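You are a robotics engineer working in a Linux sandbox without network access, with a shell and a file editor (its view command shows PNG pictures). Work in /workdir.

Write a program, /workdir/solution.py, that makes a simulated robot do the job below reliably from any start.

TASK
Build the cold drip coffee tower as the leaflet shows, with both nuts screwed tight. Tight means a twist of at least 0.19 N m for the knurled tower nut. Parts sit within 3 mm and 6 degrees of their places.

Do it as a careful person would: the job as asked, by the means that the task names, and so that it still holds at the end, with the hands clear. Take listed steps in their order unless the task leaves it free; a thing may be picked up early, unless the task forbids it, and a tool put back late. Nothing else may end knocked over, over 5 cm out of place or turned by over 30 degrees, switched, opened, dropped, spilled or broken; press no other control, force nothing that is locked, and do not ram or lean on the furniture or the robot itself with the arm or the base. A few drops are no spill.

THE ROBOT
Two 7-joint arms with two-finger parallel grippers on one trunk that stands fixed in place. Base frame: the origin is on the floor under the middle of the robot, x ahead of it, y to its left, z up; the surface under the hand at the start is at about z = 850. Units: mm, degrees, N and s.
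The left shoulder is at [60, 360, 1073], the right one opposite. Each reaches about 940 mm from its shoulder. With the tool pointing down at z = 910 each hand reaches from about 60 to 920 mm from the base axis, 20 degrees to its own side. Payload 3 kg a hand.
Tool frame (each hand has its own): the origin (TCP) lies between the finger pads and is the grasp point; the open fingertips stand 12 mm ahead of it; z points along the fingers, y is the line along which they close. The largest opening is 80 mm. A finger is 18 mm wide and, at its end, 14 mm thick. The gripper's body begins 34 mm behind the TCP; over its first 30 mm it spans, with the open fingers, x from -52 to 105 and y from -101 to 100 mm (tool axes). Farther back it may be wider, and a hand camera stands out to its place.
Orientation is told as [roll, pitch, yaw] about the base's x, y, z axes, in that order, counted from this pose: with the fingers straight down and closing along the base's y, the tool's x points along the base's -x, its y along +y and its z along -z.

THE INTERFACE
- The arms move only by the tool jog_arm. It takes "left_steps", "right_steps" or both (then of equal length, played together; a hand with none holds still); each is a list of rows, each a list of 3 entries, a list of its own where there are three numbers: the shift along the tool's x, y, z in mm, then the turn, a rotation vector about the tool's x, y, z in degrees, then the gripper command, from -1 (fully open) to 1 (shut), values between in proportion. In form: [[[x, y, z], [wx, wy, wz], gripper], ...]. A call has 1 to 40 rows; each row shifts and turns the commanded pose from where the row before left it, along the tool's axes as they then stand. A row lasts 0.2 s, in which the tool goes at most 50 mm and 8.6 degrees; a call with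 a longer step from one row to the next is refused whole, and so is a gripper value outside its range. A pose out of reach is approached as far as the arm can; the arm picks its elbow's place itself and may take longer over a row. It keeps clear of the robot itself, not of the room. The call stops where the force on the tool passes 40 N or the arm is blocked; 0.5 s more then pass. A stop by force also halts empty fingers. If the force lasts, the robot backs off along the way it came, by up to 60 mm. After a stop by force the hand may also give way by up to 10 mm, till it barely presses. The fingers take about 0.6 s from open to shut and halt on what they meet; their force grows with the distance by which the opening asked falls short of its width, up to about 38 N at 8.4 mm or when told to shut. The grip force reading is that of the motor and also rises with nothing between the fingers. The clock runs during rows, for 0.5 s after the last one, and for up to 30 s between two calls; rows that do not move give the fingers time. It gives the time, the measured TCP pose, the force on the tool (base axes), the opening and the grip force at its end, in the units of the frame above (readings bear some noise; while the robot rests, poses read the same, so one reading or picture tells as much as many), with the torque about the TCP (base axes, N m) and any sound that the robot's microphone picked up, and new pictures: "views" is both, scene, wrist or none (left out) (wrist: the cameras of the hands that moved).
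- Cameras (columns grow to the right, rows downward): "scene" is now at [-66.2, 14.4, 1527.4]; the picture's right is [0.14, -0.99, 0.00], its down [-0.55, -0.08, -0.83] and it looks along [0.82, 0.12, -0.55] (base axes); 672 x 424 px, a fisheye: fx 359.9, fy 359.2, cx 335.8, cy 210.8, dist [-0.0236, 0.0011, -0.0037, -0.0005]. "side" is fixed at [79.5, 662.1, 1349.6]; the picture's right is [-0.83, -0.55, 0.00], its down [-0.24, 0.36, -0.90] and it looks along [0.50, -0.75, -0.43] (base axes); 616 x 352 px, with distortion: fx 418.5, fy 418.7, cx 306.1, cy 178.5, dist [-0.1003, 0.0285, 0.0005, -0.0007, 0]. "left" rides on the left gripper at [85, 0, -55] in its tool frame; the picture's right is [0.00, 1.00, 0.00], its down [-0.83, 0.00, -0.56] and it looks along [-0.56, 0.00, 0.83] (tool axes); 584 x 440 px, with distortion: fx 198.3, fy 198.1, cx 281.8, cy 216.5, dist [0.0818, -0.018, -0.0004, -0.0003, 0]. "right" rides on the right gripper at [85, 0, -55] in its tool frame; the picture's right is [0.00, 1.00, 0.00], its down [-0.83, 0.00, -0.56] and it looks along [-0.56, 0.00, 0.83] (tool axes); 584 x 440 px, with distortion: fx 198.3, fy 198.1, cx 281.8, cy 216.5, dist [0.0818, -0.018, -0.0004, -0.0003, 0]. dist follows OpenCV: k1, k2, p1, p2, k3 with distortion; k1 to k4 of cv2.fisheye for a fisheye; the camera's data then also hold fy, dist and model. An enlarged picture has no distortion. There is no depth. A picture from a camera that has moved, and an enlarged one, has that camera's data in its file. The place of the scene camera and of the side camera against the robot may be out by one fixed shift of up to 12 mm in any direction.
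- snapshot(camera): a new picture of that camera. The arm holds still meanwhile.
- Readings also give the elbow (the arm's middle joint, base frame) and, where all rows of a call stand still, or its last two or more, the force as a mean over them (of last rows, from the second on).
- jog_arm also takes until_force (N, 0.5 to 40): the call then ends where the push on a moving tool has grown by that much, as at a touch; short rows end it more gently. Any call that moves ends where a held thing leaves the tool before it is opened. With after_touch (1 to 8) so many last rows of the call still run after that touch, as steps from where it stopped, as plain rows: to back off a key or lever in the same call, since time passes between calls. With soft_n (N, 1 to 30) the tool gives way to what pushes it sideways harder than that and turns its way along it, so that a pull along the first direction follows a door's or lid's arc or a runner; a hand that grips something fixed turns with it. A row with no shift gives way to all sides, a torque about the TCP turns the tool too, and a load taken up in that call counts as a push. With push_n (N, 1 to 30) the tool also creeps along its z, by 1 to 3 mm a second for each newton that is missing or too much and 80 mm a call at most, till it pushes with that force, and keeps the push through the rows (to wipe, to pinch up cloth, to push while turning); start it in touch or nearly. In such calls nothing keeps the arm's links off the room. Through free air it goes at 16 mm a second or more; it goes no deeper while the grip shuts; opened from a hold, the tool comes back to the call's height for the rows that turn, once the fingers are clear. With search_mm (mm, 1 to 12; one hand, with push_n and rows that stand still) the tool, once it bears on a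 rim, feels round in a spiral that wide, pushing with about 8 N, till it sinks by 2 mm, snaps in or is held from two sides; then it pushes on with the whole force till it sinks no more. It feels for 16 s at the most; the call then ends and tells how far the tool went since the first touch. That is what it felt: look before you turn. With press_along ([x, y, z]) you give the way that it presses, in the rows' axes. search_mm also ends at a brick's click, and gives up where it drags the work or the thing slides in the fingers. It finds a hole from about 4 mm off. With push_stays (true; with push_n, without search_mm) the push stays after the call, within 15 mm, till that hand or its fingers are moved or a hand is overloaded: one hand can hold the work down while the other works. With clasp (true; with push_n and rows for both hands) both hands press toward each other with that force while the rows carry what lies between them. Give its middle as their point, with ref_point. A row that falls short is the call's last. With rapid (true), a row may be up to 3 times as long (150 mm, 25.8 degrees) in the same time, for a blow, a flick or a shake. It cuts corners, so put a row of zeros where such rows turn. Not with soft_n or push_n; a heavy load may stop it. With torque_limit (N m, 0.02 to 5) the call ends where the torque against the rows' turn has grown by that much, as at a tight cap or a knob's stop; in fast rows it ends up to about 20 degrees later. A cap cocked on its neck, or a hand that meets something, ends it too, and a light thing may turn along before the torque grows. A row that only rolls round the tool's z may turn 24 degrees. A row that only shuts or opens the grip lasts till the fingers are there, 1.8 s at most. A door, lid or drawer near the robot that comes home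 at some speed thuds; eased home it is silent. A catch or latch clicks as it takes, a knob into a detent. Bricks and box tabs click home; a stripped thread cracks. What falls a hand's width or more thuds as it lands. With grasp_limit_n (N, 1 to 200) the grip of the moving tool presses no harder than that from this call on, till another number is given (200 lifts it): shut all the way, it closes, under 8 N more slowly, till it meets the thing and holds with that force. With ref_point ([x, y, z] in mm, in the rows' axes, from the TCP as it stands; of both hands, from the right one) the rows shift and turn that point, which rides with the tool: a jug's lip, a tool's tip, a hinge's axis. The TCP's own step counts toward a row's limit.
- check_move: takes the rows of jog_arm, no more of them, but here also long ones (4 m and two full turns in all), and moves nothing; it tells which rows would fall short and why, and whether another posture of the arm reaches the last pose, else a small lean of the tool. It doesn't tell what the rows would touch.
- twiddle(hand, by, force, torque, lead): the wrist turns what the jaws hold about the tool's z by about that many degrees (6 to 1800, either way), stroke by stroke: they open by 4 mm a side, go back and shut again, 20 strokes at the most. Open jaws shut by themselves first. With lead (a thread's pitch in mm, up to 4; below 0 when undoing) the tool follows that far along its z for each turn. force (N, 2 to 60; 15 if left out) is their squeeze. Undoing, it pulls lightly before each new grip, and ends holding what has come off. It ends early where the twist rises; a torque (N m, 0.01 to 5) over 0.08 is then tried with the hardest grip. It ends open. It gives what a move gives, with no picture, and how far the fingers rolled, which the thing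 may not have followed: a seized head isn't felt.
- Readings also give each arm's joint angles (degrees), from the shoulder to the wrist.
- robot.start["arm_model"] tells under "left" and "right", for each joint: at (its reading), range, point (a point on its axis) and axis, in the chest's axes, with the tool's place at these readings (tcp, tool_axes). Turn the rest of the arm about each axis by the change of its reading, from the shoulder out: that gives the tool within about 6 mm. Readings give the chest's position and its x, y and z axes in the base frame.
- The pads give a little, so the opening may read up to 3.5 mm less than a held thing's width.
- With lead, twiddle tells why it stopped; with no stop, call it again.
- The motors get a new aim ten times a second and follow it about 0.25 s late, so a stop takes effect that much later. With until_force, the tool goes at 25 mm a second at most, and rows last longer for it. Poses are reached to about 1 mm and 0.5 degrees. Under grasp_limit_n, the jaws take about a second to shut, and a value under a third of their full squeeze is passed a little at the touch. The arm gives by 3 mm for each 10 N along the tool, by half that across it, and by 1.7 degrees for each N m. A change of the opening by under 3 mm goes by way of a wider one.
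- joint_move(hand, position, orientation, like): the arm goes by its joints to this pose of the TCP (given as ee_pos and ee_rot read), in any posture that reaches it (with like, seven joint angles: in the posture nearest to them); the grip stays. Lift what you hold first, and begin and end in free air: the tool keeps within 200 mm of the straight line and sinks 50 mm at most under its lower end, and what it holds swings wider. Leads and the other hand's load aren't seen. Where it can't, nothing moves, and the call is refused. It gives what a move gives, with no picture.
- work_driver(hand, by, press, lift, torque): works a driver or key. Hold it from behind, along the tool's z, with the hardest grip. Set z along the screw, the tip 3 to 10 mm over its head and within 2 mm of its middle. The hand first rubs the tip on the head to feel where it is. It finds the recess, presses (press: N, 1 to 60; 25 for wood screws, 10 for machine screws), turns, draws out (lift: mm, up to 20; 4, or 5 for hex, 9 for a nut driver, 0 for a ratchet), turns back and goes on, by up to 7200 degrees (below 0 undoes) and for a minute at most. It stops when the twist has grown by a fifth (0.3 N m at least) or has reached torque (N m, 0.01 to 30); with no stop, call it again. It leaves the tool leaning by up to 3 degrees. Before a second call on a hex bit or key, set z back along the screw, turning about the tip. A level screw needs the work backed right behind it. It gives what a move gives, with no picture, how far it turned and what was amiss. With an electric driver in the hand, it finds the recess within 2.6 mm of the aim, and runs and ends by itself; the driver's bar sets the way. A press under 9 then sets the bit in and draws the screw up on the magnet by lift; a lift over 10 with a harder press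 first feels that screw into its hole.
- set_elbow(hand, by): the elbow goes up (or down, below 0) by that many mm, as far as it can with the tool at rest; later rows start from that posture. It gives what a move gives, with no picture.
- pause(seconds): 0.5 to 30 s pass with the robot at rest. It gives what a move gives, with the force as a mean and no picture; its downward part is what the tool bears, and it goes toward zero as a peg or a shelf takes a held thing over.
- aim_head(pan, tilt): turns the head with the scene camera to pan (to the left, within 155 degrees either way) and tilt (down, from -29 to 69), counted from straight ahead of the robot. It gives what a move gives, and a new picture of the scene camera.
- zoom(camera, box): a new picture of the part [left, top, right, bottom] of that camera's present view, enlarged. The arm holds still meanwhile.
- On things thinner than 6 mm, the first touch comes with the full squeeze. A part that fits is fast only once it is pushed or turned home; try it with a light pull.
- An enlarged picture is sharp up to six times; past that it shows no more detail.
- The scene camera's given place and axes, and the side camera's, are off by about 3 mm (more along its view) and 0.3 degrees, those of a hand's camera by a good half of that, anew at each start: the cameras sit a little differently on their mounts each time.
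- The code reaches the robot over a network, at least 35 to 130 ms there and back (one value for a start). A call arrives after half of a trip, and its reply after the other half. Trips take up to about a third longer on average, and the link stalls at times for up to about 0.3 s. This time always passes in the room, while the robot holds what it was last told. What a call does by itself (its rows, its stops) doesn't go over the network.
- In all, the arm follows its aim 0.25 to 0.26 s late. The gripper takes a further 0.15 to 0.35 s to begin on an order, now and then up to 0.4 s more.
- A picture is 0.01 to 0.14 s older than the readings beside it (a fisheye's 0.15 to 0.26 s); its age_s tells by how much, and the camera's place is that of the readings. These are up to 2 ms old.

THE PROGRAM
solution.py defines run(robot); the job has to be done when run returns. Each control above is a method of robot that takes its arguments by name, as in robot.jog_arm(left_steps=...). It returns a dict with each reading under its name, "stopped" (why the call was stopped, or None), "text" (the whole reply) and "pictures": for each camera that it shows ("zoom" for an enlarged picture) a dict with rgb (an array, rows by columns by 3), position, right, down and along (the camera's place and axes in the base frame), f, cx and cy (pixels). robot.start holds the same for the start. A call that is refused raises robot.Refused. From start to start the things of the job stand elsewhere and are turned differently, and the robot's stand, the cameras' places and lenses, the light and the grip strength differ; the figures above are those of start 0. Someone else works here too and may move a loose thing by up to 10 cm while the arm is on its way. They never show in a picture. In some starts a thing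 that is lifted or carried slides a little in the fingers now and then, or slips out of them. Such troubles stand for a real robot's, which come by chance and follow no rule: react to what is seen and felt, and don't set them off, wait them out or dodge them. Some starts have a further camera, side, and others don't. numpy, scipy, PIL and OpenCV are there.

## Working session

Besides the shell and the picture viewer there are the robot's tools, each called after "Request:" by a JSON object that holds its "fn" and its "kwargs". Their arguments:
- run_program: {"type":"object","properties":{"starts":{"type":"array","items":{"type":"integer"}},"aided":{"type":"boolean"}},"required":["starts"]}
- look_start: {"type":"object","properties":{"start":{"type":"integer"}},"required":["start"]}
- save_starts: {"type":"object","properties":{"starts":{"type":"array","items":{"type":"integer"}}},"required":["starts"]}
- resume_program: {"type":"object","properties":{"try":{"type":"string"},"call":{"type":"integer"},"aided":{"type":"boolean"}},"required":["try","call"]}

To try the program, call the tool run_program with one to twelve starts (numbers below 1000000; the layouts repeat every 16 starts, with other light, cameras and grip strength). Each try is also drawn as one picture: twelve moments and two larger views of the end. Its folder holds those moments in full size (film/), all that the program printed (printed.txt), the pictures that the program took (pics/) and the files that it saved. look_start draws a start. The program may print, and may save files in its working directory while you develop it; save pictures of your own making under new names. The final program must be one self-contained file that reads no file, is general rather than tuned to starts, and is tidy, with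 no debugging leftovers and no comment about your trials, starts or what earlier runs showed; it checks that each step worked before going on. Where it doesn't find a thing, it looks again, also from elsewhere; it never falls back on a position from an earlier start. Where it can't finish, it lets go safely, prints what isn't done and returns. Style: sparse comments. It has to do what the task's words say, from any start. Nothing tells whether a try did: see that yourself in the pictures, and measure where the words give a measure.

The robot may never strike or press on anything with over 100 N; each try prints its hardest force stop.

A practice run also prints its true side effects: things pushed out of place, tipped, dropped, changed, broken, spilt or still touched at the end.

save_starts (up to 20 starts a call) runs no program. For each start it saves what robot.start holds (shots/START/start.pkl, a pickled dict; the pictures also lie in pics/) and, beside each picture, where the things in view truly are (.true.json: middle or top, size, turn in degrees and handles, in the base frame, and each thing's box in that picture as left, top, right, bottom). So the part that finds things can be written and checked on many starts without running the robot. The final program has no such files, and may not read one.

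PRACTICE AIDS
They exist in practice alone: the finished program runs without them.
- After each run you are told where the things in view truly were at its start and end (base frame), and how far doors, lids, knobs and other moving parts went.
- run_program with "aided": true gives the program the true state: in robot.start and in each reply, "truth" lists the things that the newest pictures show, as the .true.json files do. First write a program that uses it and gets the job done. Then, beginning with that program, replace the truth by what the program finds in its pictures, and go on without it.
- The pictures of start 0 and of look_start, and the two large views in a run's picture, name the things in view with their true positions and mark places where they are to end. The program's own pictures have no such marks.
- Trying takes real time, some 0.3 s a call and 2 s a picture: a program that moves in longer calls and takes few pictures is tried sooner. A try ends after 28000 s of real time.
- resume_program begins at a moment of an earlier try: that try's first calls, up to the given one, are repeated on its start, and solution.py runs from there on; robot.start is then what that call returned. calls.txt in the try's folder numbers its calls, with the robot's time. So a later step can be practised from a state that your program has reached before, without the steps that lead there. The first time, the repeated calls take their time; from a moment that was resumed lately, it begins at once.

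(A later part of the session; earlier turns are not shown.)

```bash
cd /workdir; cat src/40_vision.py src/45_find.py
```

```text
# ---------------------------------------------------------------- pictures

# Ranges of lightness, warmth and greenness (log units, against the counter).
TONES = {'black': ((-4, -0.6), (-0.06, 0.2), (-0.09, 0.11)), 'steel': ((-1.25, 0.5), (0.035, 0.17), (-0.04, 0.06)),
         'cream': ((-0.4, 0.8), (0.09, 0.25), (0, 0.1)), 'glass': ((-1, 0.2), (-0.22, 0.08), (0.085, 0.3)),
         'walnut': ((-2.2, -0.4), (0.28, 0.85), (-0.2, 0.03)), 'beech': ((-0.9, 0.4), (0.45, 0.88), (0.09, 0.3)),
         'brass': ((-3, 0.6), (0.7, 4), (0.33, 3)), 'red': ((-2.2, 0.1), (0.7, 2), (-1.2, -0.25)),
         'tray': ((-1.4, -0.05), (-0.13, -0.025), (0.02, 0.085)), 'shade': ((-4, -0.85), (-0.7, -0.09), (-0.2, 0.4)),
         'name plate': ((-4, 1), (0.45, 4), (-1, 3)),
         'counter': ((-0.8, 0.6), (-0.06, 0.045), (-0.035, 0.04)), 'sink': ((-1.3, -0.22), (0.05, 0.3), (-0.02, 0.12))}


def hues(rgb):
    r, g, b = np.moveaxis(np.log(cv2.GaussianBlur(rgb.astype('f'), (0, 0), 0.8) + 4), -1, 0)
    return np.dstack([(r + g + b) / 3, r - b, 2 * g - r - b])


def sample(image, uv):
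    """The image at the pixels uv (..., 2); zero outside."""
    flat = np.zeros((-(-uv[..., 0].size // 1024) * 1024 or 1024, 2), 'f')
    flat[:uv[..., 0].size] = uv.reshape(-1, 2)
    values = cv2.remap(image, flat.reshape(-1, 1024, 2), None, cv2.INTER_LINEAR)
    return values.reshape(len(flat), *image.shape[2:])[:uv[..., 0].size].reshape(uv.shape[:-1] + image.shape[2:])


class View:
    """A picture without distortion, with its camera's pose and the hand that is in it."""

    def __init__(self, rgb, camera, f, centre, tool, width, cast):
        self.rgb, self.camera, self.f, self.centre = rgb, camera, f, np.array(centre)
        self.tool, self.width, self.cast = tool, width, cast
        self.cache = {}

    @property
    def eye(self):
        return self.camera[:3, 3]

    def project(self, points):
        p = (points - self.eye) @ self.camera[:3, :3]
        return p[..., :2] / np.maximum(p[..., 2:], 1) * self.f + self.centre

    def scale(self, point):
        """Pixels per mm there."""
        return self.f / max((point - self.eye) @ self.camera[:3, 2], 20)

    def sees(self, points):
        """Which points are in the picture and not behind the hand."""
        shown = sample(self.filled, self.project(points)) > 0
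        eye = apply(inv(self.tool), self.eye)
        rays = apply(inv(self.tool), points[shown]) - eye + 1e-9
        free = np.ones(len(rays), bool)
        for low, high in hand_boxes(self.width)[:7]:
            a, b = (low - eye) / rays, (high - eye) / rays
            enter, leave = np.minimum(a, b).max(1), np.maximum(a, b).min(1)
            free &= (enter > leave) | (enter > 0.995) | (leave < 0)
        shown[shown] = free
        return shown

    @cached_property
    def filled(self):
        return cv2.erode(cv2.dilate(self.rgb.any(2).astype('B'), np.ones((5, 5))), np.ones((11, 11)), borderValue=0)

    @cached_property
    def tones(self):
        colour = hues(self.rgb)
        colour -= np.float32([np.percentile(colour[self.filled > 0][::7, 0], 80), *self.cast])
        colour = cv2.GaussianBlur(colour, (0, 0), 1.2)
        return {name: cv2.inRange(colour, *zip(*ranges)) // 255 for name, ranges in TONES.items()}

    @cached_property
    def edges(self):
        """Edge strength (0 to 1 whatever the contrast) times the cosine and sine of twice the edge's angle."""
        r, g, b = np.moveaxis(self.rgb.astype('f') / 100, -1, 0)
        xx = yy = xy = 0
        for channel, blur in (((r + g + b) / 3, 0.8), (0.8 * (r - b), 1.1), (0.8 * (2 * g - r - b), 1.3)):
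            dy, dx = np.gradient(cv2.GaussianBlur(channel, (0, 0), blur))
            xx, yy, xy = xx + dx * dx, yy + dy * dy, xy + dx * dy
        slope = np.sqrt(xx + yy)
        ridge = np.maximum(slope - 0.7 * cv2.GaussianBlur(slope, (0, 0), 2.5), 0)
        grain = np.percentile(slope[self.filled > 0][::7], 30)
        strength = self.filled * ridge / (cv2.dilate(ridge, np.ones((5, 5))) + 1.2 * grain + 1e-3)
        return (np.dstack([xx - yy, 2 * xy]) * (strength / (xx + yy + 1e-12))[..., None]).astype('f')

    def soft_edges(self, pixels):
        """The edges, blurred by that much, in thousandths."""
        level = int(np.clip(round(2 * np.log2(pixels)), 0, 8))
        if level not in self.cache:
            blur = 2 ** (level / 2)
            self.cache[level] = (1000 * blur * cv2.GaussianBlur(self.edges, (0, 0), blur)).astype(np.int16)
        return self.cache[level]


# ---------------------------------------------------------------- fitting shapes to pictures

FIXED = 0.01


def nudged(T, frame, twist):
    """T shifted and turned by the twist, about the frame's origin and along its axes."""
    return frame @ pose(twist[:3]) @ turn(twist[3:]) @ inv(frame) @ T


class Outline:
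    """A shape's edges as one view should show them."""

    def __init__(self, shape, T, view, step, screens=()):
        points, tangents = shape.edges(apply(inv(T), view.eye), step)
        points, tangents = apply(T, points), tangents @ T[:3, :3].T
        shown = view.sees(points)
        for other, at in screens:
            shown &= ~other.hides(apply(inv(at), points), apply(inv(at), view.eye))
        self.view, self.points, self.share = view, points[shown], shown.mean()
        self.uv = view.project(self.points)
        self.normals = unit(view.project(self.points + 0.1 * tangents[shown]) - self.uv)[:, ::-1] * (1, -1)
        nx, ny = self.normals.T
        self.doubled = np.column_stack([nx * nx - ny * ny, 2 * nx * ny]).astype('f')
        self.scale = view.scale(self.points.mean(0)) if shown.any() else 1

    def flow(self, frame):
        """Pixels moved (points by 2 by 6) per mm and degree of a twist."""
        axes = frame[:3, :3].T
        moves = np.concatenate([np.broadcast_to(axes, (len(self.points), 3, 3)),
                                np.radians(np.cross(axes, self.points[:, None] - frame[:3, 3]))], 1)
        return 10 * (self.view.project(self.points[:, None] + 0.1 * moves) - self.uv[:, None]).transpose(0, 2, 1)

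    def evidence(self, offsets):
        field = sample(self.view.edges, self.uv[:, None] + offsets[:, None] * self.normals[:, None])
        strength = norm(field) + 1e-6
        return strength * np.maximum((field * self.doubled[:, None]).sum(-1) / strength, 0) ** 4

    def support(self, slack=0.3):
        return self.evidence(np.linspace(-1, 1, 5) * (0.7 + slack * self.scale)).max(1, initial=0)


def outlines(shape, T, views, step, screens=()):
    middle = apply(T, shape.middle)
    near = [v for v in views if (np.abs(v.project(middle) - np.divide(v.rgb.shape[1::-1], 2))
                                 < np.divide(v.rgb.shape[1::-1], 2) + 1.5 * shape.size * v.scale(middle)).all()]
    return [o for o in (Outline(shape, T, v, step, screens) for v in near) if len(o.points) > 12]


def pull(lines, flows, reach, spread, offset):
    """The step of the unknowns that draws the outlines onto the edges within reach (mm)."""
    terms = []
    for line, flow in zip(lines, flows):
        width = max(reach * line.scale, 0.9)
        offsets = np.linspace(-3, 3, int(np.clip(6 * width, 11, 61))) * width
        terms.append((np.einsum('nk,nkj->nj', line.normals, flow), offsets, line.evidence(offsets) ** 2, width))
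    stiffness = np.diag(1 / np.square(spread))
    step = np.zeros(len(spread))
    for _ in range(5):
        A, b = stiffness.copy(), -stiffness @ offset
        for J, offsets, evidence, width in terms:
            weight = evidence * np.exp(-0.5 * ((offsets - (J @ step)[:, None]) / width) ** 2)
            target = weight @ offsets / (weight.sum(1) + 1e-9)
            trust = weight.max(1) / (weight.max(1) + 0.1) / (4 * width ** 2)
            A += (J.T * trust) @ J
            b += (J.T * trust) @ target
        step = np.linalg.solve(A, b)
    return step


def polish(shape, T, views, spread, frame=None, screens=(), reaches=(1.5, 0.8, 0.4, 0.2)):
    """The pose near T that fits best; spread is how far (mm and degrees along the frame's axes) T may be out."""
    frame = pose(apply(T, shape.middle)) if frame is None else frame
    twist = np.zeros(6)
    for reach in reaches:
        lines = outlines(shape, nudged(T, frame, twist), views, 1.2 + shape.size / 30, screens)
        twist += pull(lines, [line.flow(frame) for line in lines], reach, spread, twist)
    return nudged(T, frame, twist)


def seek(shape, T, views, spread, frame=None, screens=(), blurs=(2.5, 1.5, 0.8), tries=600):
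    """A wider search by ever closer random trials. Gives the pose and a rough measure of its fit."""
    frame = pose(apply(T, shape.middle)) if frame is None else frame
    random, twist, scatter, best = np.random.default_rng(0), np.zeros(6), np.array(spread, float), 0
    for blur in blurs:
        lines = outlines(shape, nudged(T, frame, twist), views, 3 + shape.size / 15, screens)
        if not lines:
            return T, 0
        flows = [line.flow(frame).reshape(-1, 6).T.astype('f') for line in lines]
        steps = np.zeros((1, 6))
        for _ in range(2):
            steps = np.vstack([steps, steps[random.integers(len(steps), size=tries // 2)]
                               + random.normal(size=(tries // 2, 6)) * scatter])
            fits = sum(sample(line.view.soft_edges(blur * line.scale),
                              line.uv.astype('f') + (steps.astype('f') @ flow).reshape(len(steps), -1, 2))
                       .reshape(len(steps), -1) @ line.doubled.ravel() for line, flow in zip(lines, flows))
            fits = fits / 1000 / sum(len(line.points) for line in lines)
            order = np.argsort(0.003 * (((twist + steps) / spread) ** 2).sum(1) - fits)[:6]
            steps, best, scatter = steps[order], fits[order[0]], 0.62 * scatter
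        twist += steps[0]
    return nudged(T, frame, twist), best


def edge_match(shape, T, views, screens=(), slack=0.3, needed=0.25):
    """How well the pictures bear out the shape's edges, of which at least the needed share should be in view."""
    lines = outlines(shape, T, views, 1.2 + shape.size / 30, screens)
    if not lines:
        return 0
    return np.concatenate([line.support(slack) for line in lines]).mean() * min(1, sum(o.share for o in lines) / needed)


def tone_match(shape, T, views):
    """How well the shape's silhouette is filled with its own colours, and its surroundings are free of them."""
    middle, skin, grain = apply(T, shape.middle), apply(T, shape.skin), (shape.size + 9) / 24
    canvas = (np.dstack(np.mgrid[:49, :49]) - 24) * grain
    brush = cv2.getStructuringElement(cv2.MORPH_ELLIPSE, (2 * int(1 + 4 / grain) + 1,) * 2)
    inside, around = [np.zeros(20)], [np.zeros(20)]
    for view in views:
        along = unit(middle - view.eye)
        across = np.linalg.svd(along[None])[2][1:]
        rays = skin - view.eye
        dots = rays @ across.T * norm(middle - view.eye) / np.maximum(rays @ along, 1)[:, None] / grain + 24.5
        mask = np.zeros((49, 49), 'B')
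        mask[tuple(np.clip(dots, 0, 48).astype(int).T)] = 1
        wide = cv2.dilate(mask, brush)
        mask, points = cv2.erode(wide, brush), middle + canvas @ across
        shown, own = view.sees(points), np.max([sample(view.tones[t], view.project(points)) for t in shape.tones], 0)
        inside.append(own[shown & (mask > 0)])
        around.append(own[shown & (wide > cv2.dilate(mask, np.ones((3, 3))))])
    return np.concatenate(inside).mean() * (1 - np.concatenate(around).mean())


def top_view(views, level):
    """Pictures taken from one place, joined into one that looks straight down."""
    eye, grain = views[0].eye, 0.9
    low, high = np.array([230, eye[1] - 520]), np.array([1130, eye[1] + 520])
    x, y = np.mgrid[high[0]:low[0]:-grain, high[1]:low[1]:-grain]
    ground, joined = np.dstack([x, y, np.full_like(x, level)]), np.zeros(x.shape + (3,), 'f')
    for view in sorted(views, key=lambda v: v.f):
        uv = view.project(ground).astype('f')
        inside = cv2.remap(view.filled, uv, None, cv2.INTER_NEAREST) > 0
        tile = cv2.remap(view.rgb.astype('f'), uv, None, cv2.INTER_LINEAR) + 0.01
        shared = inside & (joined[..., 1] > 0)
        gain = np.median(joined[shared] / tile[shared]) if shared.sum() > 200 else 1
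        joined[inside] = gain * tile[inside]
    camera = pose(eye, np.column_stack([-Y, -X, -Z]))
    return View(np.ceil(joined.clip(0, 255)).astype('B'), camera, (eye[2] - level) / grain, (high - eye[:2])[::-1] / grain, views[0].tool,
                views[0].width, views[0].cast)


def counter_cast(views):
    """Warmth and greenness of the counter: the commonest colour among the light pixels."""
    pixels = []
    for view in views:
        colour = cv2.blur(hues(view.rgb), (5, 5))[view.filled > 0][::11]
        pixels.append(colour[colour[:, 0] > np.percentile(colour[:, 0], 55), 1:])
    pixels = np.vstack(pixels)
    counts = np.histogram2d(*pixels.T, bins=120, range=[(-0.6, 0.6)] * 2)[0]
    cast = np.array(np.unravel_index(cv2.GaussianBlur(counts, (0, 0), 1.5).argmax(), counts.shape)) / 100 - 0.595
    return np.median(pixels[norm(pixels - cast) < 0.04], 0)


# ---------------------------------------------------------------- finding the parts

def ground_grid(low, high, level, grain=3):
    x, y = np.mgrid[low[0]:high[0]:grain, low[1]:high[1]:grain]
    return np.dstack([x, y, np.full(x.shape, level)]).astype(float)


def tone_map(views, tones, ground):
    """The share of the views that show one of these colours at each point."""
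    votes, seen = 0, 0
    for view in views:
        shown, uv = view.sees(ground), view.project(ground)
        votes, seen = votes + shown * np.max([sample(view.tones[t], uv) for t in tones], 0), seen + shown
    return (votes / np.maximum(seen, min(2, len(views)))).astype('f')


def resting(shape, rot, point):
    """The pose with that rotation whose middle is over the point and whose lowest spot is level with it."""
    return pose(point - np.r_[apply(rot, shape.middle)[:2], apply(rot, shape.skin)[:, 2].min()]) @ rot


def sightings(shape, rots, share, ground, count):
    """Places where the colour map looks like the shape's footprint: for each, poses from likely to unlikely."""
    grain = norm(ground[1, 0] - ground[0, 0])
    half, maps = int((shape.size + 18) / grain), []
    for rot in rots:
        mask = np.zeros((2 * half + 1,) * 2, 'f')
        mask[tuple(np.rint(apply(rot, shape.skin - shape.middle)[:, :2] / grain).astype(int).T + half)] = 1
        mask = cv2.morphologyEx(mask, cv2.MORPH_CLOSE, np.ones((3, 3)))
        around = cv2.dilate(mask, np.ones((11, 11))) - cv2.dilate(mask, np.ones((3, 3)))
        maps.append(cv2.filter2D(share ** 2, -1, mask / mask.sum() - around / around.sum()))
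    maps = np.array(maps)
    best = maps.max(0)
    tops = (best == cv2.dilate(best, np.ones((11, 11)))) & (best > 0.12)
    for top in np.argwhere(tops)[np.argsort(-best[tops])[:count]]:
        window = tuple(slice(max(i - 4, 0), i + 5) for i in top)
        scores, points = maps[(..., *window)].reshape(len(rots), -1), ground[window].reshape(-1, 3)
        yield [resting(shape, rots[i], points[scores[i].argmax()]) for i in np.argsort(-scores.max(1))]


def merit(shape, T, views, screens=()):
    return edge_match(shape, T, views, screens) * np.sqrt(tone_match(shape, T, views))


def settle(shape, guesses, views, spread, screens=()):
    """The best fit that any of the guesses leads to: its merit and pose."""
    frames = [T @ pose(shape.middle) for T in guesses]
    rough = [(*seek(shape, T, views, spread, frame, screens), frame) for T, frame in zip(guesses, frames)]
    fine = [polish(shape, T, views, spread, frame, screens, (0.8, 0.4, 0.2))
            for T, _, frame in sorted(rough, key=lambda fit: -fit[1])[:3]]
    return max(((merit(shape, T, views, screens), T) for T in fine), key=lambda fit: fit[0])


def find_knob(T, views, screens=()):
    """The valve's pose, spun to where its knob shows, and how clearly it does."""
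    spins = [T @ turn(angle * Z) for angle in range(0, 360, 8)]
    screens = (*screens, (VALVE_BODY, T))
    scores = [edge_match(KNOB, S @ KNOB_PLACE, views, screens, 1) * tone_match(KNOB, S @ KNOB_PLACE, views) for S in spins]
    T = spins[np.argmax(scores)]
    knob = polish(KNOB, T @ KNOB_PLACE, views, (FIXED,) * 5 + (4,), T, screens)
    return knob @ inv(KNOB_PLACE), max(scores)


def fit_loose(kind, guesses, views, floors, screens=(), slack=4, doubt=0.92):
    """The pose of a part that lies about, and how sure that is (about 1 for a clear sighting)."""
    shape = VALVE_BODY if kind.shape is VALVE else kind.shape
    tilt = 0.1 if shape is BASE else min(14, 70 * slack / shape.size)
    spin = 1.5 * slack if kind.period == 180 else FIXED
    score, T = settle(shape, guesses, views, (slack, slack, slack, tilt, tilt, spin), screens)
    if len(views) == 1:  # one picture tells little about the distance
        ray = apply(T, shape.middle) - views[0].eye
        T = pose(ray * apply(guesses[0] - T, shape.middle)[2] / ray[2]) @ T
    if abs(T[2, 2]) > 0.96 and not kind.period:
        flat = about(apply(T, shape.middle), align(T[:3, 2] * np.sign(T[2, 2]), Z)) @ T
        flats = [shift(z=gap) @ flat for gap in floors - apply(flat, shape.skin)[:, 2].min() if abs(gap) < 6]
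        fit = settle(shape, flats, views, (2, 2, 0.4, 0.1, 0.1, FIXED), screens) if flats else (0, T)
        if fit[0] > doubt * score:
            score, T = fit
    if kind.shape is VALVE and score > 0.4 * kind.usual:
        spun, clarity = find_knob(T, views, screens)
        T = spun if clarity > 0.06 else T
    return score / kind.usual, T


def candidates(kind, views, ground, count, screens=(), fallen=False):
    """Possible poses of that kind of part over the ground grid, each with how sure it is."""
    shape = VALVE_BODY if kind.shape is VALVE else kind.shape
    found = []
    for tilt in kind.leans if fallen else (0,):
        stride = 360 if tilt % 180 == 0 else 50 if shape.size < 20 or tilt < 30 else 20
        spins = range(0, 180, 10) if kind.period == 180 else range(0, 345, stride)
        rots = [turn(spin * Z) @ turn(tilt * Y) for spin in spins]
        heights = apply(rots[0], shape.solids[0][0].skin)[:, 2] - apply(rots[0], shape.skin)[:, 2].min()
        foot = 0 if shape is BASE else 12 if kind.period == 180 else TRAY / 2
        height = 30 if shape.tones == ['glass'] else np.percentile(heights, 70)
        share = tone_map(views, shape.tones[:2], ground + (foot + height) * Z)
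        for guesses in sightings(shape, rots, share, ground + foot * Z, count):
            found.append(fit_loose(kind, guesses[:7 if tilt else 2], views, ground[0, 0, 2] + [0, TRAY], screens,
                                   6 if shape.size > 40 else 4))
    return found


def overlap(a, b):
    """Whether much of either part lies within the other's bounds."""
    for one, other in ((a, b), (b, a)):
        points, (low, high) = apply(inv(one.pose), other.skin), one.kind.shape.solids[0][0].bounds
        if ((points > low - 1) & (points < high + (1, 1, 10))).all(1).mean() > 0.35:
            return True
    return False


def identify(kinds, views, ground, known, screens=()):
    """As many of the listed kinds of part as the views show, apart from the known parts."""
    offers, found = [], {}
    for fallen in (False, True):
        for kind in dict.fromkeys(kinds):
            sure = sum(part.kind is kind and score > 0.75 and lean(part.pose) < 6 for part, score in found.items())
            if sure < kinds.count(kind):
                count = 7 if kind.shape in (NUT, COLUMN) else 4 if kind.shape.tones == ['glass'] else 3
                offers += [(score * (0.92 if fallen else 1), Part(kind, T))
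                           for score, T in candidates(kind, views, ground, count, screens, fallen)]
        found = {}
        for score, part in sorted(offers, key=lambda offer: -offer[0]):
            if (score > 0.52 and sum(p.kind is part.kind for p in found) < kinds.count(part.kind)
                    and not any(overlap(part, other) for other in (*known, *found))):
                found[part] = score
    return list(found)


def name_plate_shows(T, views):
    """The most brass that any view shows where the name plate should be."""
    points = apply(T, NAME_PLATE)
    facing = [v for v in views if unit(v.eye - points[0]) @ T[:3, 1] < -0.2 and v.sees(points).mean() > 0.8]
    shares = [sample(v.tones['name plate'], v.project(points)).mean() for v in facing]
    return np.mean(shares) if shares else 0.35


class Terrain:
    """The heights of the trays, and of whatever else is on the counter but is not one of the parts."""

    def __init__(self, views, ground, parts):
        self.ground, self.level = ground, ground[0, 0, 2]
        covered = np.zeros(ground.shape[:2], 'B')
        for part in parts:
            cv2.fillConvexPoly(covered, cv2.convexHull(self.cells(part.skin)[:, ::-1].astype(np.int32)), 1)
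        self.heights = np.zeros(covered.shape, 'f')
        tray = (tone_map(views, ['tray'], ground + TRAY * Z) > 0.55).astype('B')
        tray = cv2.morphologyEx(cv2.morphologyEx(tray, cv2.MORPH_OPEN, np.ones((4, 4))), cv2.MORPH_CLOSE, np.ones((9, 9)))
        for contour in cv2.findContours(tray, cv2.RETR_EXTERNAL, cv2.CHAIN_APPROX_SIMPLE)[0]:
            if cv2.contourArea(contour) > 1500:
                box = np.rint(cv2.boxPoints(cv2.minAreaRect(contour))).astype(np.int32)
                cv2.fillConvexPoly(self.heights, box, TRAY)
                for ends in sorted(zip(box, np.roll(box, 1, 0)), key=lambda side: norm(side[0] - side[1]))[:2]:
                    cv2.line(self.heights, *ends, 2 * TRAY, 2)
        for part in parts:
            if part.kind.shape in (DARK_SHELF, PALE_SHELF):
                self.heights[tuple(self.cells(apply(part.pose, SHELF_RESTS)).T)] = part.middle[2] - self.level
            elif part.kind.shape is COLUMN and abs(part.pose[2, 2]) > 0.9:
                self.heights[tuple(self.cells(part.middle[None])[0])] = PEG_TOP
        self.other, standing = np.zeros(covered.shape, 'f'), cv2.dilate(covered, np.ones((7, 7))) == 0
        standing &= (self.heights == 0) & (cv2.blur(tone_map(views, ['sink'], ground), (15, 15)) < 0.5)
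        self.bare = tone_map(views, ['counter', 'tray'], ground) > 0.25
        for height in (10, 30, 60, 100, 150):
            standing &= tone_map(views, ['counter', 'tray'], ground + 0.6 * height * Z) < 0.1
            self.other[cv2.morphologyEx(standing.astype('B'), cv2.MORPH_OPEN, np.ones((7, 7))) > 0] = height

    def cells(self, points):
        index = np.rint((points - self.ground[0, 0])[:, :2] / norm(self.ground[1, 0] - self.ground[0, 0]))
        return np.clip(index, 0, np.subtract(self.ground.shape[:2], 1)).astype(int)

    def floors(self, part):
        """The heights of what lies under and right beside the part."""
        near = norm((self.ground - part.middle)[..., :2]) < part.kind.shape.radius + 5
        return self.level + np.unique(self.heights[near])

    @cached_property
    def relief(self):
        return as_balls((self.ground + self.heights[..., None] * Z)[self.heights > 0])

    @cached_property
    def clutter(self):
        walls = [self.ground[(self.other >= h) & (cv2.erode(self.other, np.ones((3, 3))) < h + 15)] + h * Z
                 for h in range(10, 150, 15)]
        return as_balls(thinned(np.vstack(walls), 12))

    def free_spots(self, radius, parts, wish, count):
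        """Flat, bare places with room around them, as near to the wished one as may be."""
        free = self.bare & (cv2.dilate(self.heights, np.ones((3, 3))) == self.heights)
        free[:np.argmax(self.heights.any(1))] = False
        empty = np.ones(free.shape, 'B')
        for part in parts:
            empty[tuple(self.cells(part.skin).T)] = 0
        edge, room = (3 * cv2.distanceTransform(mask.astype('B'), cv2.DIST_L2, 5) - radius for mask in (free, empty))
        cost = np.where((edge > 12) & (room > 25), norm(self.ground[..., :2] - wish) - 4 * np.minimum(room, 70), np.inf)
        spots = []
        while len(spots) < count and np.isfinite(cost).any():
            spots.append(self.ground[index := np.unravel_index(cost.argmin(), cost.shape)] + self.heights[index] * Z)
            cost[norm(self.ground - spots[-1]) < 140] = np.inf
        return spots
```

```bash
cd /workdir; cat src/50_arm.py src/60_plan.py
```

```text
# ---------------------------------------------------------------- one arm

class Arm:
    def __init__(self, robot, readings, side):
        self.robot, self.readings, self.side = robot, readings, side
        self.chain, self.lens = Chain(robot.start, side), robot.start['pictures'][side]
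        self.outward = -self.chain.inward
        self.mount, self.cast = CAMERA_MOUNT, (0, 0)
        self.opening, self.aim = 80, self.tool
        self.load = self.hold = None  # the part in the hand, and its pose in the tool frame
        self.lost = None
        self.home = shift(360, 480 * self.outward, 1290) @ DOWN
        self.home_joints = self.chain.postures(self.home[None], (0,))[1][0]

    @property
    def tool(self):
        angles = self.readings[self.side + '_ee_rot']
        return pose(self.readings[self.side + '_ee_pos'], Rotation.from_euler('xyz', angles, True).as_matrix()) @ DOWN

    @property
    def joints(self):
        return np.array(self.readings[self.side + '_joint angles'])

    @property
    def width(self):
        return self.readings[self.side + '_width']

    @property
    def support(self):
        """The upward force on the tool."""
        return self.readings[self.side + '_ft_force'][2]

    def call(self, control, aim=None, **arguments):
        reply = getattr(self.robot, control)(**arguments)
        self.readings.update(reply)
        self.aim = self.tool if aim is None or reply['stopped'] or norm((aim - self.tool)[:3, 3]) > 4 else aim
        if self.load and self.opening == 0 and self.width < 4:
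            self.load.pose = self.tool @ self.hold
            self.lost, self.load = self.load, None
            raise Trouble(f'the {self.lost.kind.name} slipped out of the fingers')
        return reply

    def move(self, *legs, **options):
        """Goes straight to each (pose, mm per row) in turn. Gives the reason if it was stopped."""
        poses = [self.aim]
        for goal, stride in legs:
            start = poses[-1]
            count = 1 + int(max(norm(goal[:3, 3] - start[:3, 3]) / stride, norm(rotvec(inv(start) @ goal)) / 6))
            poses += [blend(start, goal, (i + 1) / count) for i in range(count)]
        steps = [inv(a) @ b for a, b in itertools.pairwise(poses)]
        rows = [[step[:3, 3].round(4).tolist(), rotvec(step).round(4).tolist(), 1 - self.opening / 40] for step in steps]
        for i in range(0, len(rows), 40):
            reply = self.call('jog_arm', poses[:i + 41][-1], **{self.side + '_steps': rows[i:i + 40]}, **options)
            if reply['stopped']:
                break
        return reply['stopped']

    def reach(self, goal):
        """A short move that ends more exactly than rows do."""
        now = self.joints[None]
        self.swing(goal, self.chain.solve(now, self.chain.forward(now)[0] @ inv(self.tool) @ goal)[0][0], 0)

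    def lower(self, goal, heights, free):
        """Steps down to these heights over the goal. Gives whether nothing came in the way."""
        for height in heights:
            self.reach(shift(z=height) @ goal)
            if self.support - free + 3 * (self.tool[2, 3] - goal[2, 3] - height) > 5 and self.support - free > 1.5:
                return False
        return True

    def rise(self, height):
        self.move((shift(z=min(height, 12)) @ self.aim, 6), (shift(z=height) @ self.aim, 22))

    def grip(self, opening):
        self.opening = float(np.clip(opening, 0, 80))
        self.move((self.aim, 1))

    def swing(self, goal, joints, splits=2):
        angles = Rotation.from_matrix((goal @ DOWN)[:3, :3]).as_euler('xyz', True)
        try:
            stopped = self.call('joint_move', goal, hand=self.side, position=goal[:3, 3].tolist(),
                                orientation=angles.tolist(), like=joints.tolist())['stopped']
        except self.robot.Refused as refusal:
            if not splits:
                raise Blocked(f'the {self.side} arm cannot go there: {refusal}') from None
            halfway = (self.joints + joints) / 2
            self.swing(self.chain.forward(halfway[None])[0][0], halfway, splits - 1)
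            return self.swing(goal, joints, splits - 1)
        if stopped:
            raise Trouble(f'the {self.side} arm was stopped: {stopped}')

    def look(self, points):
        """A list with an enlarged picture of the points; empty if they are out of view."""
        lens, camera = self.lens, self.tool @ self.mount
        ahead = apply(inv(camera), points)
        xy = ahead[:, :2] / np.maximum(ahead[:, 2:], 1)
        xy /= np.maximum(1, norm(xy)[:, None] / 1.7)
        r2 = norm(xy)[:, None] ** 2
        uv = xy * (1 + lens['dist'][0] * r2 + lens['dist'][1] * r2 ** 2) * lens['f'] + (lens['cx'], lens['cy'])
        size = np.array(lens['rgb'].shape[1::-1])
        low, high = np.clip([uv.min(0), uv.max(0)], 0, size)
        if (high - low).min() < 10:
            return []
        pad = np.maximum(size / 6 - (high - low), 0) / 2
        box = np.clip([low - pad, high + pad], 0, size).ravel()
        picture = self.robot.zoom(camera=self.side, box=box.tolist())['pictures']['zoom']
        return [View(picture['rgb'], camera, picture['f'], (picture['cx'], picture['cy']), self.tool, self.width, self.cast)]

    def look_at(self, point, radius):
        return self.look(point + radius * np.vstack([circle(8), Z, -Z, circle(8)[:, [0, 2, 1]], circle(8)[:, [2, 0, 1]]]))


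# ---------------------------------------------------------------- choosing grips and ways

SPINS = np.array([turn(angle * Z) for angle in range(0, 360, 15)])
STAND_OFF = 80
TRUNK = np.array([(-20, 0, z, 170) for z in range(700, 1700, 100)], float)


def crowding(gap, least, ample):
    """A cost that is small for an ample gap and endless below the least one."""
    return np.where(gap < least, np.inf, (ample / np.maximum(gap, least)) ** 2)


def within(balls, point, radius):
    return balls[norm(balls[:, :2] - point[:2]) < radius + balls[:, 3]]


def slant_cost(tools):
    slant = 180 - lean(tools)
    return np.where(slant > 86, np.inf, (slant / 40) ** 2)


@dataclass(eq=False)
class Target:
    """Where a part may be let go: on the tower, or, with a tilt, on a free spot."""
    pose: np.ndarray
    depth: float = 0  # how far it slides in
    fall: float = 0  # how far above its seat it is let go
    support: Part = None
    tilt: float = None
    cost: float = 0

    def tools(self, shape, grasp):
        if self.tilt is None:
            return shift(z=self.fall) @ self.pose @ SPINS @ grasp
        return self.pose @ SPINS @ resting(shape, turn(self.tilt * grasp[:3, 1]), np.zeros(3)) @ grasp

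    def spin_costs(self, kind):
        if self.tilt is not None or not kind.period:
            return np.zeros(len(SPINS))
        return np.where(np.arange(0, 360, 15) % kind.period, 7 if kind.shape is VALVE else np.inf, 0)


@dataclass
class Grip:
    arm: Arm
    part: Part
    grasp: np.ndarray  # the tool's pose in the part's frame
    width: float
    joints: np.ndarray  # the posture at the stand-off


class Planner:
    """Judges poses and ways against the scene as it is known now."""

    def __init__(self, arms, parts, terrain, parked=False):
        self.arms, self.parts, self.terrain, self.parked = arms, parts, terrain, parked
        self.level = terrain.level if terrain else COUNTER
        self.top = max([self.level + ROD_TOP] + [p.skin[:, 2].max() for p in parts if p.seat is not None])
        self.balls, self.bulk = cache(self.balls), cache(self.bulk)

    def balls(self, *without):
        return as_balls(np.vstack([np.empty((0, 3))] + [p.skin for p in self.parts if p not in without]))

    def bulk(self, arm, without):
        """Coarse balls for all that the arm has to keep away from."""
        other = next(a for a in self.arms if a is not arm)
        tool, joints = (other.home, other.home_joints) if self.parked else (other.tool, other.joints)
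        links = [as_balls(np.linspace(a[0], b[0], 6), radius + 20) for a, b, radius in other.chain.links(joints[None])]
        return np.vstack([as_balls(thinned(self.balls(without)[:, :3], 14), 4), TRUNK, *links,
                          as_balls(apply(tool, [(10, 0, -85)]), 145)])

    def opening(self, width):
        return min(80, width + 15)

    def lift(self, part):
        """How far the part is lifted straight up."""
        on_tower = any(p.seat is not None and norm(p.skin[:, :2] - part.middle[:2]).min() < 15 for p in self.parts)
        return max(50, (self.top + 25 if on_tower else self.level + 125) - part.skin[:, 2].min())

    def hand_cost(self, tools, opening, ways, close, others):
        """The cost of the hand's clearance at each tool pose, and on the ways that start there."""
        boxes, cost, spot = hand_boxes(opening), slant_cost(tools), tools[0, :3, 3]
        extremes = np.vstack([corners(*box) for box in boxes])
        floor = (tools[:, 2, :3] @ extremes.T).min(1) + tools[:, 2, 3] - self.level
        cost += crowding(floor, 1.2, 1.2)
        relief = np.vstack([within(self.terrain.relief, spot, 70), within(self.terrain.relief, spot, 170)[::7]])
        for balls, least, ample in ((close, 0.7, 0.7), (relief, 1, 3), (within(others, spot, 330), 2.5, 8)):
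            todo = np.isfinite(cost)
            cost[todo] += crowding(np.min([hand_gap(T[todo], boxes, balls) for T in (tools, *ways)], 0), least, ample)
        todo = np.isfinite(cost)
        cost[todo] += 0.5 * np.maximum(0, 18 - hand_gap(tools[todo], boxes, within(self.terrain.clutter, spot, 330)))
        body = (tools[:, 2, :3] @ extremes[48:].T).min(1) + tools[:, 2, 3] - self.level
        return cost + crowding(body, 6, 14)

    def posture_cost(self, arm, part, cost, tools, ways):
        """Adds the cost of the best posture for each tool pose; gives also its joints at the first way's end."""
        total, joints = np.full(len(tools), np.inf), np.zeros((len(tools), 7))
        if not np.isfinite(cost).any():
            return total, joints
        index, first = arm.chain.postures(tools[np.isfinite(cost)])
        index = np.flatnonzero(np.isfinite(cost))[index]
        cost, q = cost[index], first
        for goals in (tools, *ways[::-1]):
            if not len(index):
                return total, joints
            q, reached = arm.chain.solve(first, goals[index])
            cost = cost + np.where(reached, 0, np.inf) + crowding(arm.chain.slack(q), 8, 12)
            cost += crowding(arm.chain.arm_gap(q, self.bulk(arm, part), self.level + 20), 8, 18)
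            good = np.isfinite(cost)
            index, first, q, cost = index[good], first[good], q[good], cost[good]
        cost += np.abs(q - arm.joints).sum(1) / 400 + np.abs(q[:, 2]) / 100
        order = np.argsort(-cost)
        total[index[order]], joints[index[order]] = cost[order], q[order]
        return total, joints

    def pick_costs(self, arms, part, grasps, width):
        tools = part.pose @ grasps
        ways = [tools @ shift(z=-back) for back in (15, 35, 60)] + [shift(z=50) @ tools]
        cost = self.hand_cost(tools, self.opening(width), ways, as_balls(part.skin), self.balls(part))
        todo = np.isfinite(cost)
        cost[todo] += crowding(hand_gap(tools[todo], hand_boxes(width + 3), as_balls(part.skin)), 0.9, 0)
        if part.kind.period == 180:
            cost += crowding(np.abs(grasps[:, 1, 1]), 0.75, 0)
        ways = [tools @ shift(z=-STAND_OFF), shift(z=self.lift(part)) @ tools]
        return [self.posture_cost(arm, part, cost, tools, ways) for arm in arms]

    def entry(self, target):
        """How far above the target a part arrives."""
        return self.top + 28 - target.pose[2, 3] - target.fall if target.tilt is None else 120

    def place_costs(self, arms, part, grasp, width, target):
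        tools = target.tools(part.kind.shape, grasp)
        close = [target.support] if target.support and target.support.kind.shape is not BASE else []
        cost = self.hand_cost(tools, self.opening(width) - 6, [shift(z=40) @ tools],
                              as_balls(close[0].skin if close else np.empty((0, 3))), self.balls(part, *close))
        if part.kind.shape is NUT and target.tilt is None:
            cost += crowding(lean(tools), 173, 0)
        sight = apply(grasp, CAMERA_MOUNT[:3, 3])
        cost += target.cost + (max(0, 35 - np.degrees(np.arccos(unit(sight)[2]))) / 12) ** 2 * (target.tilt is None)
        return [self.posture_cost(arm, part, cost, tools, [shift(z=self.entry(target)) @ tools]) for arm in arms]

    def best_grip(self, parts, targets):
        """The cheapest way to take one of the parts such that it can be let go at one of the targets."""
        kind, choices = parts[0].kind, []
        for part, (rank, (width, height)), pitch in itertools.product(parts, enumerate(kind.grips), range(-165, 181, 15)):
            spin = heading(part.pose[2, :3]) if lean(part.pose) > 8 else 0
            grasp = turn(spin * Z) @ shift(z=height) @ turn(pitch * Y) @ DOWN @ shift(z=-3)
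            pick = cache(lambda p=part, g=grasp, w=width: self.pick_costs(self.arms, p, SPINS @ g, w))
            least = 0.5 * rank + slant_cost(part.pose @ SPINS @ grasp).min()
            choices += [(least + t.cost + slant_cost(t.tools(kind.shape, grasp))[0], rank, part, grasp, width, pick, t)
                        for t in targets if np.isfinite(least)]
        best, grip, index = np.inf, None, np.arange(len(SPINS))
        for least, rank, part, grasp, width, pick, target in sorted(choices, key=lambda choice: choice[0]):
            if least + 2.5 >= best:
                break
            able = [(arm, *found) for arm, found in zip(self.arms, pick()) if np.isfinite(found[0]).any()]
            places = self.place_costs([arm for arm, *_ in able], part, grasp, width, target) if able else []
            for (arm, cost, joints), (onward, _) in zip(able, places):
                cost = cost + 0.5 * rank + (onward + target.spin_costs(kind)[index - index[:, None]]).min(1)
                if cost.min() < best:
                    best, grip = cost.min(), Grip(arm, part, SPINS[cost.argmin()] @ grasp, width, joints[cost.argmin()])
        return grip

    def best_release(self, arm, width, targets):
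        """For the part in the hand: the best target, the tool's pose there and the posture above it."""
        best, grasp = (np.inf,), inv(arm.hold)
        for target in targets:
            if target.cost > best[0]:
                continue
            cost, joints = self.place_costs([arm], arm.load, grasp, width, target)[0]
            cost += target.spin_costs(arm.load.kind)
            if cost.min() < best[0]:
                best = cost.min(), target, target.tools(arm.load.kind.shape, grasp)[cost.argmin()], joints[cost.argmin()]
        return best[1:]

    def clearance(self, arm, q):
        """The least gap round the arm, the hand and its load in each posture."""
        balls, tools = self.bulk(arm, arm.load), arm.chain.forward(q)[0]
        gap = np.minimum(hand_gap(tools, hand_boxes(arm.width), balls), arm.chain.arm_gap(q, balls, self.level + 20))
        points = corners((-50, -100, -50), (110, 100, -34)) if not arm.load else apply(
            arm.hold, thinned(arm.load.kind.shape.skin, 12))
        points = np.vstack([points, 12 * Z]) @ tools[:, :3, :3].transpose(0, 2, 1) + tools[:, None, :3, 3]
        if arm.load:
            distance, nearest = cKDTree(balls[:, :3]).query(points)
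            gap = np.minimum(gap, (distance - balls[nearest, 3]).min(1))
        return np.minimum(gap, points[..., 2].min(1) - self.level - 30)

    def route(self, arm, goal):
        """Postures to pass through on the way to the goal posture."""
        def shortfall(a, b):
            q = np.linspace(a, b, 3 + int(np.abs(a - b).max() / 3))
            tools = arm.chain.forward(q)[0]
            away = norm(tools[:, None, :3, 3] - ends[:, :3, 3])
            lack = np.minimum(35, (gaps - 2 + 0.12 * away).min(1)) - self.clearance(arm, q)
            low = np.minimum(self.level + 230, (ends[:, 2, 3] - 10 + 0.3 * (away - 60)).min(1)) - tools[:, 2, 3]
            far = tools[:, 0, 3] - max(680, ends[:, 0, 3].max() + 30)
            return max(0, lack.max(), low.max() / 4, far.max() / 4)

        direct = np.linspace(arm.joints, goal, 5)
        poses, nodes = arm.chain.forward(direct)[0], [arm.joints, goal, arm.home_joints]
        ends, gaps = poses[::4], self.clearance(arm, direct[::4])
        for up, back in ((60, 0), (150, 0), (150, 90), (200, 180)):
            lifted = poses.copy()
            lifted[:, :2, 3] += back * unit(arm.chain.points[0, :2] - poses[:, :2, 3])
            lifted[:, 2, 3] = np.maximum(poses[:, 2, 3] + 30, self.top + up)
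            q, reached = arm.chain.solve(direct, lifted, 25)
            nodes += list(q[reached & (arm.chain.slack(q) > 5)])
        nodes, lacks = np.array(nodes), {}
        cost = np.abs(nodes[:, None] - nodes).max(2) + 30
        while True:
            onward, path = dijkstra(cost, indices=1, return_predecessors=True)[1], [0]
            while path[-1] != 1:
                path.append(onward[path[-1]])
            legs = list(itertools.pairwise(path))
            if all(leg in lacks for leg in legs):
                break
            for a, b in set(legs) - set(lacks):
                lacks[a, b] = lacks[b, a] = shortfall(nodes[a], nodes[b])
                cost[a, b] = cost[b, a] = cost[a, b] + 40 * lacks[a, b] + 5 * lacks[a, b] ** 2
        if max(lacks[leg] for leg in legs) > 15:
            raise Blocked(f'there is no free way for the {arm.side} arm')
        return nodes[path]

    def travel(self, arm, goal, joints):
        stops = np.vstack([np.linspace(a, b, 2 + int(np.abs(b - a)[:6].max() / 60))[1:]
                           for a, b in itertools.pairwise(self.route(arm, joints))])
        for q, T in zip(stops, [*arm.chain.forward(stops)[0][:-1], goal]):
            arm.swing(T, q)

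    def vantages(self, arm, point, distance, count, spread):
        """Free poses and postures from which the camera sees the point, as different as the spread asks."""
        tools = []
        for yaw, bearing, height in itertools.product(range(0, 360, 40), range(90, 271, 45), (55, 75)):
            out = apply(turn(bearing * Z) @ turn(-height * Y), X)
            rot = turn(yaw * Z) @ DOWN
            rot = align(apply(rot, unit((-0.35, 0, 1))), -out) @ rot
            tools.append(pose(point + distance * out / out[2] ** 0.7) @ rot @ pose(-arm.mount[:3, 3]))
        index, q = arm.chain.postures(np.array(tools), (0, 45))
        tools = np.array(tools)[index]
        good = (lean(tools) > 130) & (tools[:, 0, 3] < 800)
        good[good] = self.clearance(arm, q[good]) > 35 if good.any() else False
        tools, q, chosen = tools[good], q[good], []
        looks = np.hstack([2 * unit((tools @ arm.mount)[:, :3, 3] - point), spread * tools[:, :3, 0]])
        for _ in range(min(count, len(q))):
            novelty = norm(looks[:, None] - looks[chosen]).min(1, initial=9)
            chosen.append(np.argmax(novelty - np.abs(q - arm.joints)[:, :6].max(1) / 150
                                    - np.abs(q - arm.joints)[:, 6] / 600))
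        return [(tools[i], q[i]) for i in sorted(chosen, key=lambda i: q[i, 6])]
```

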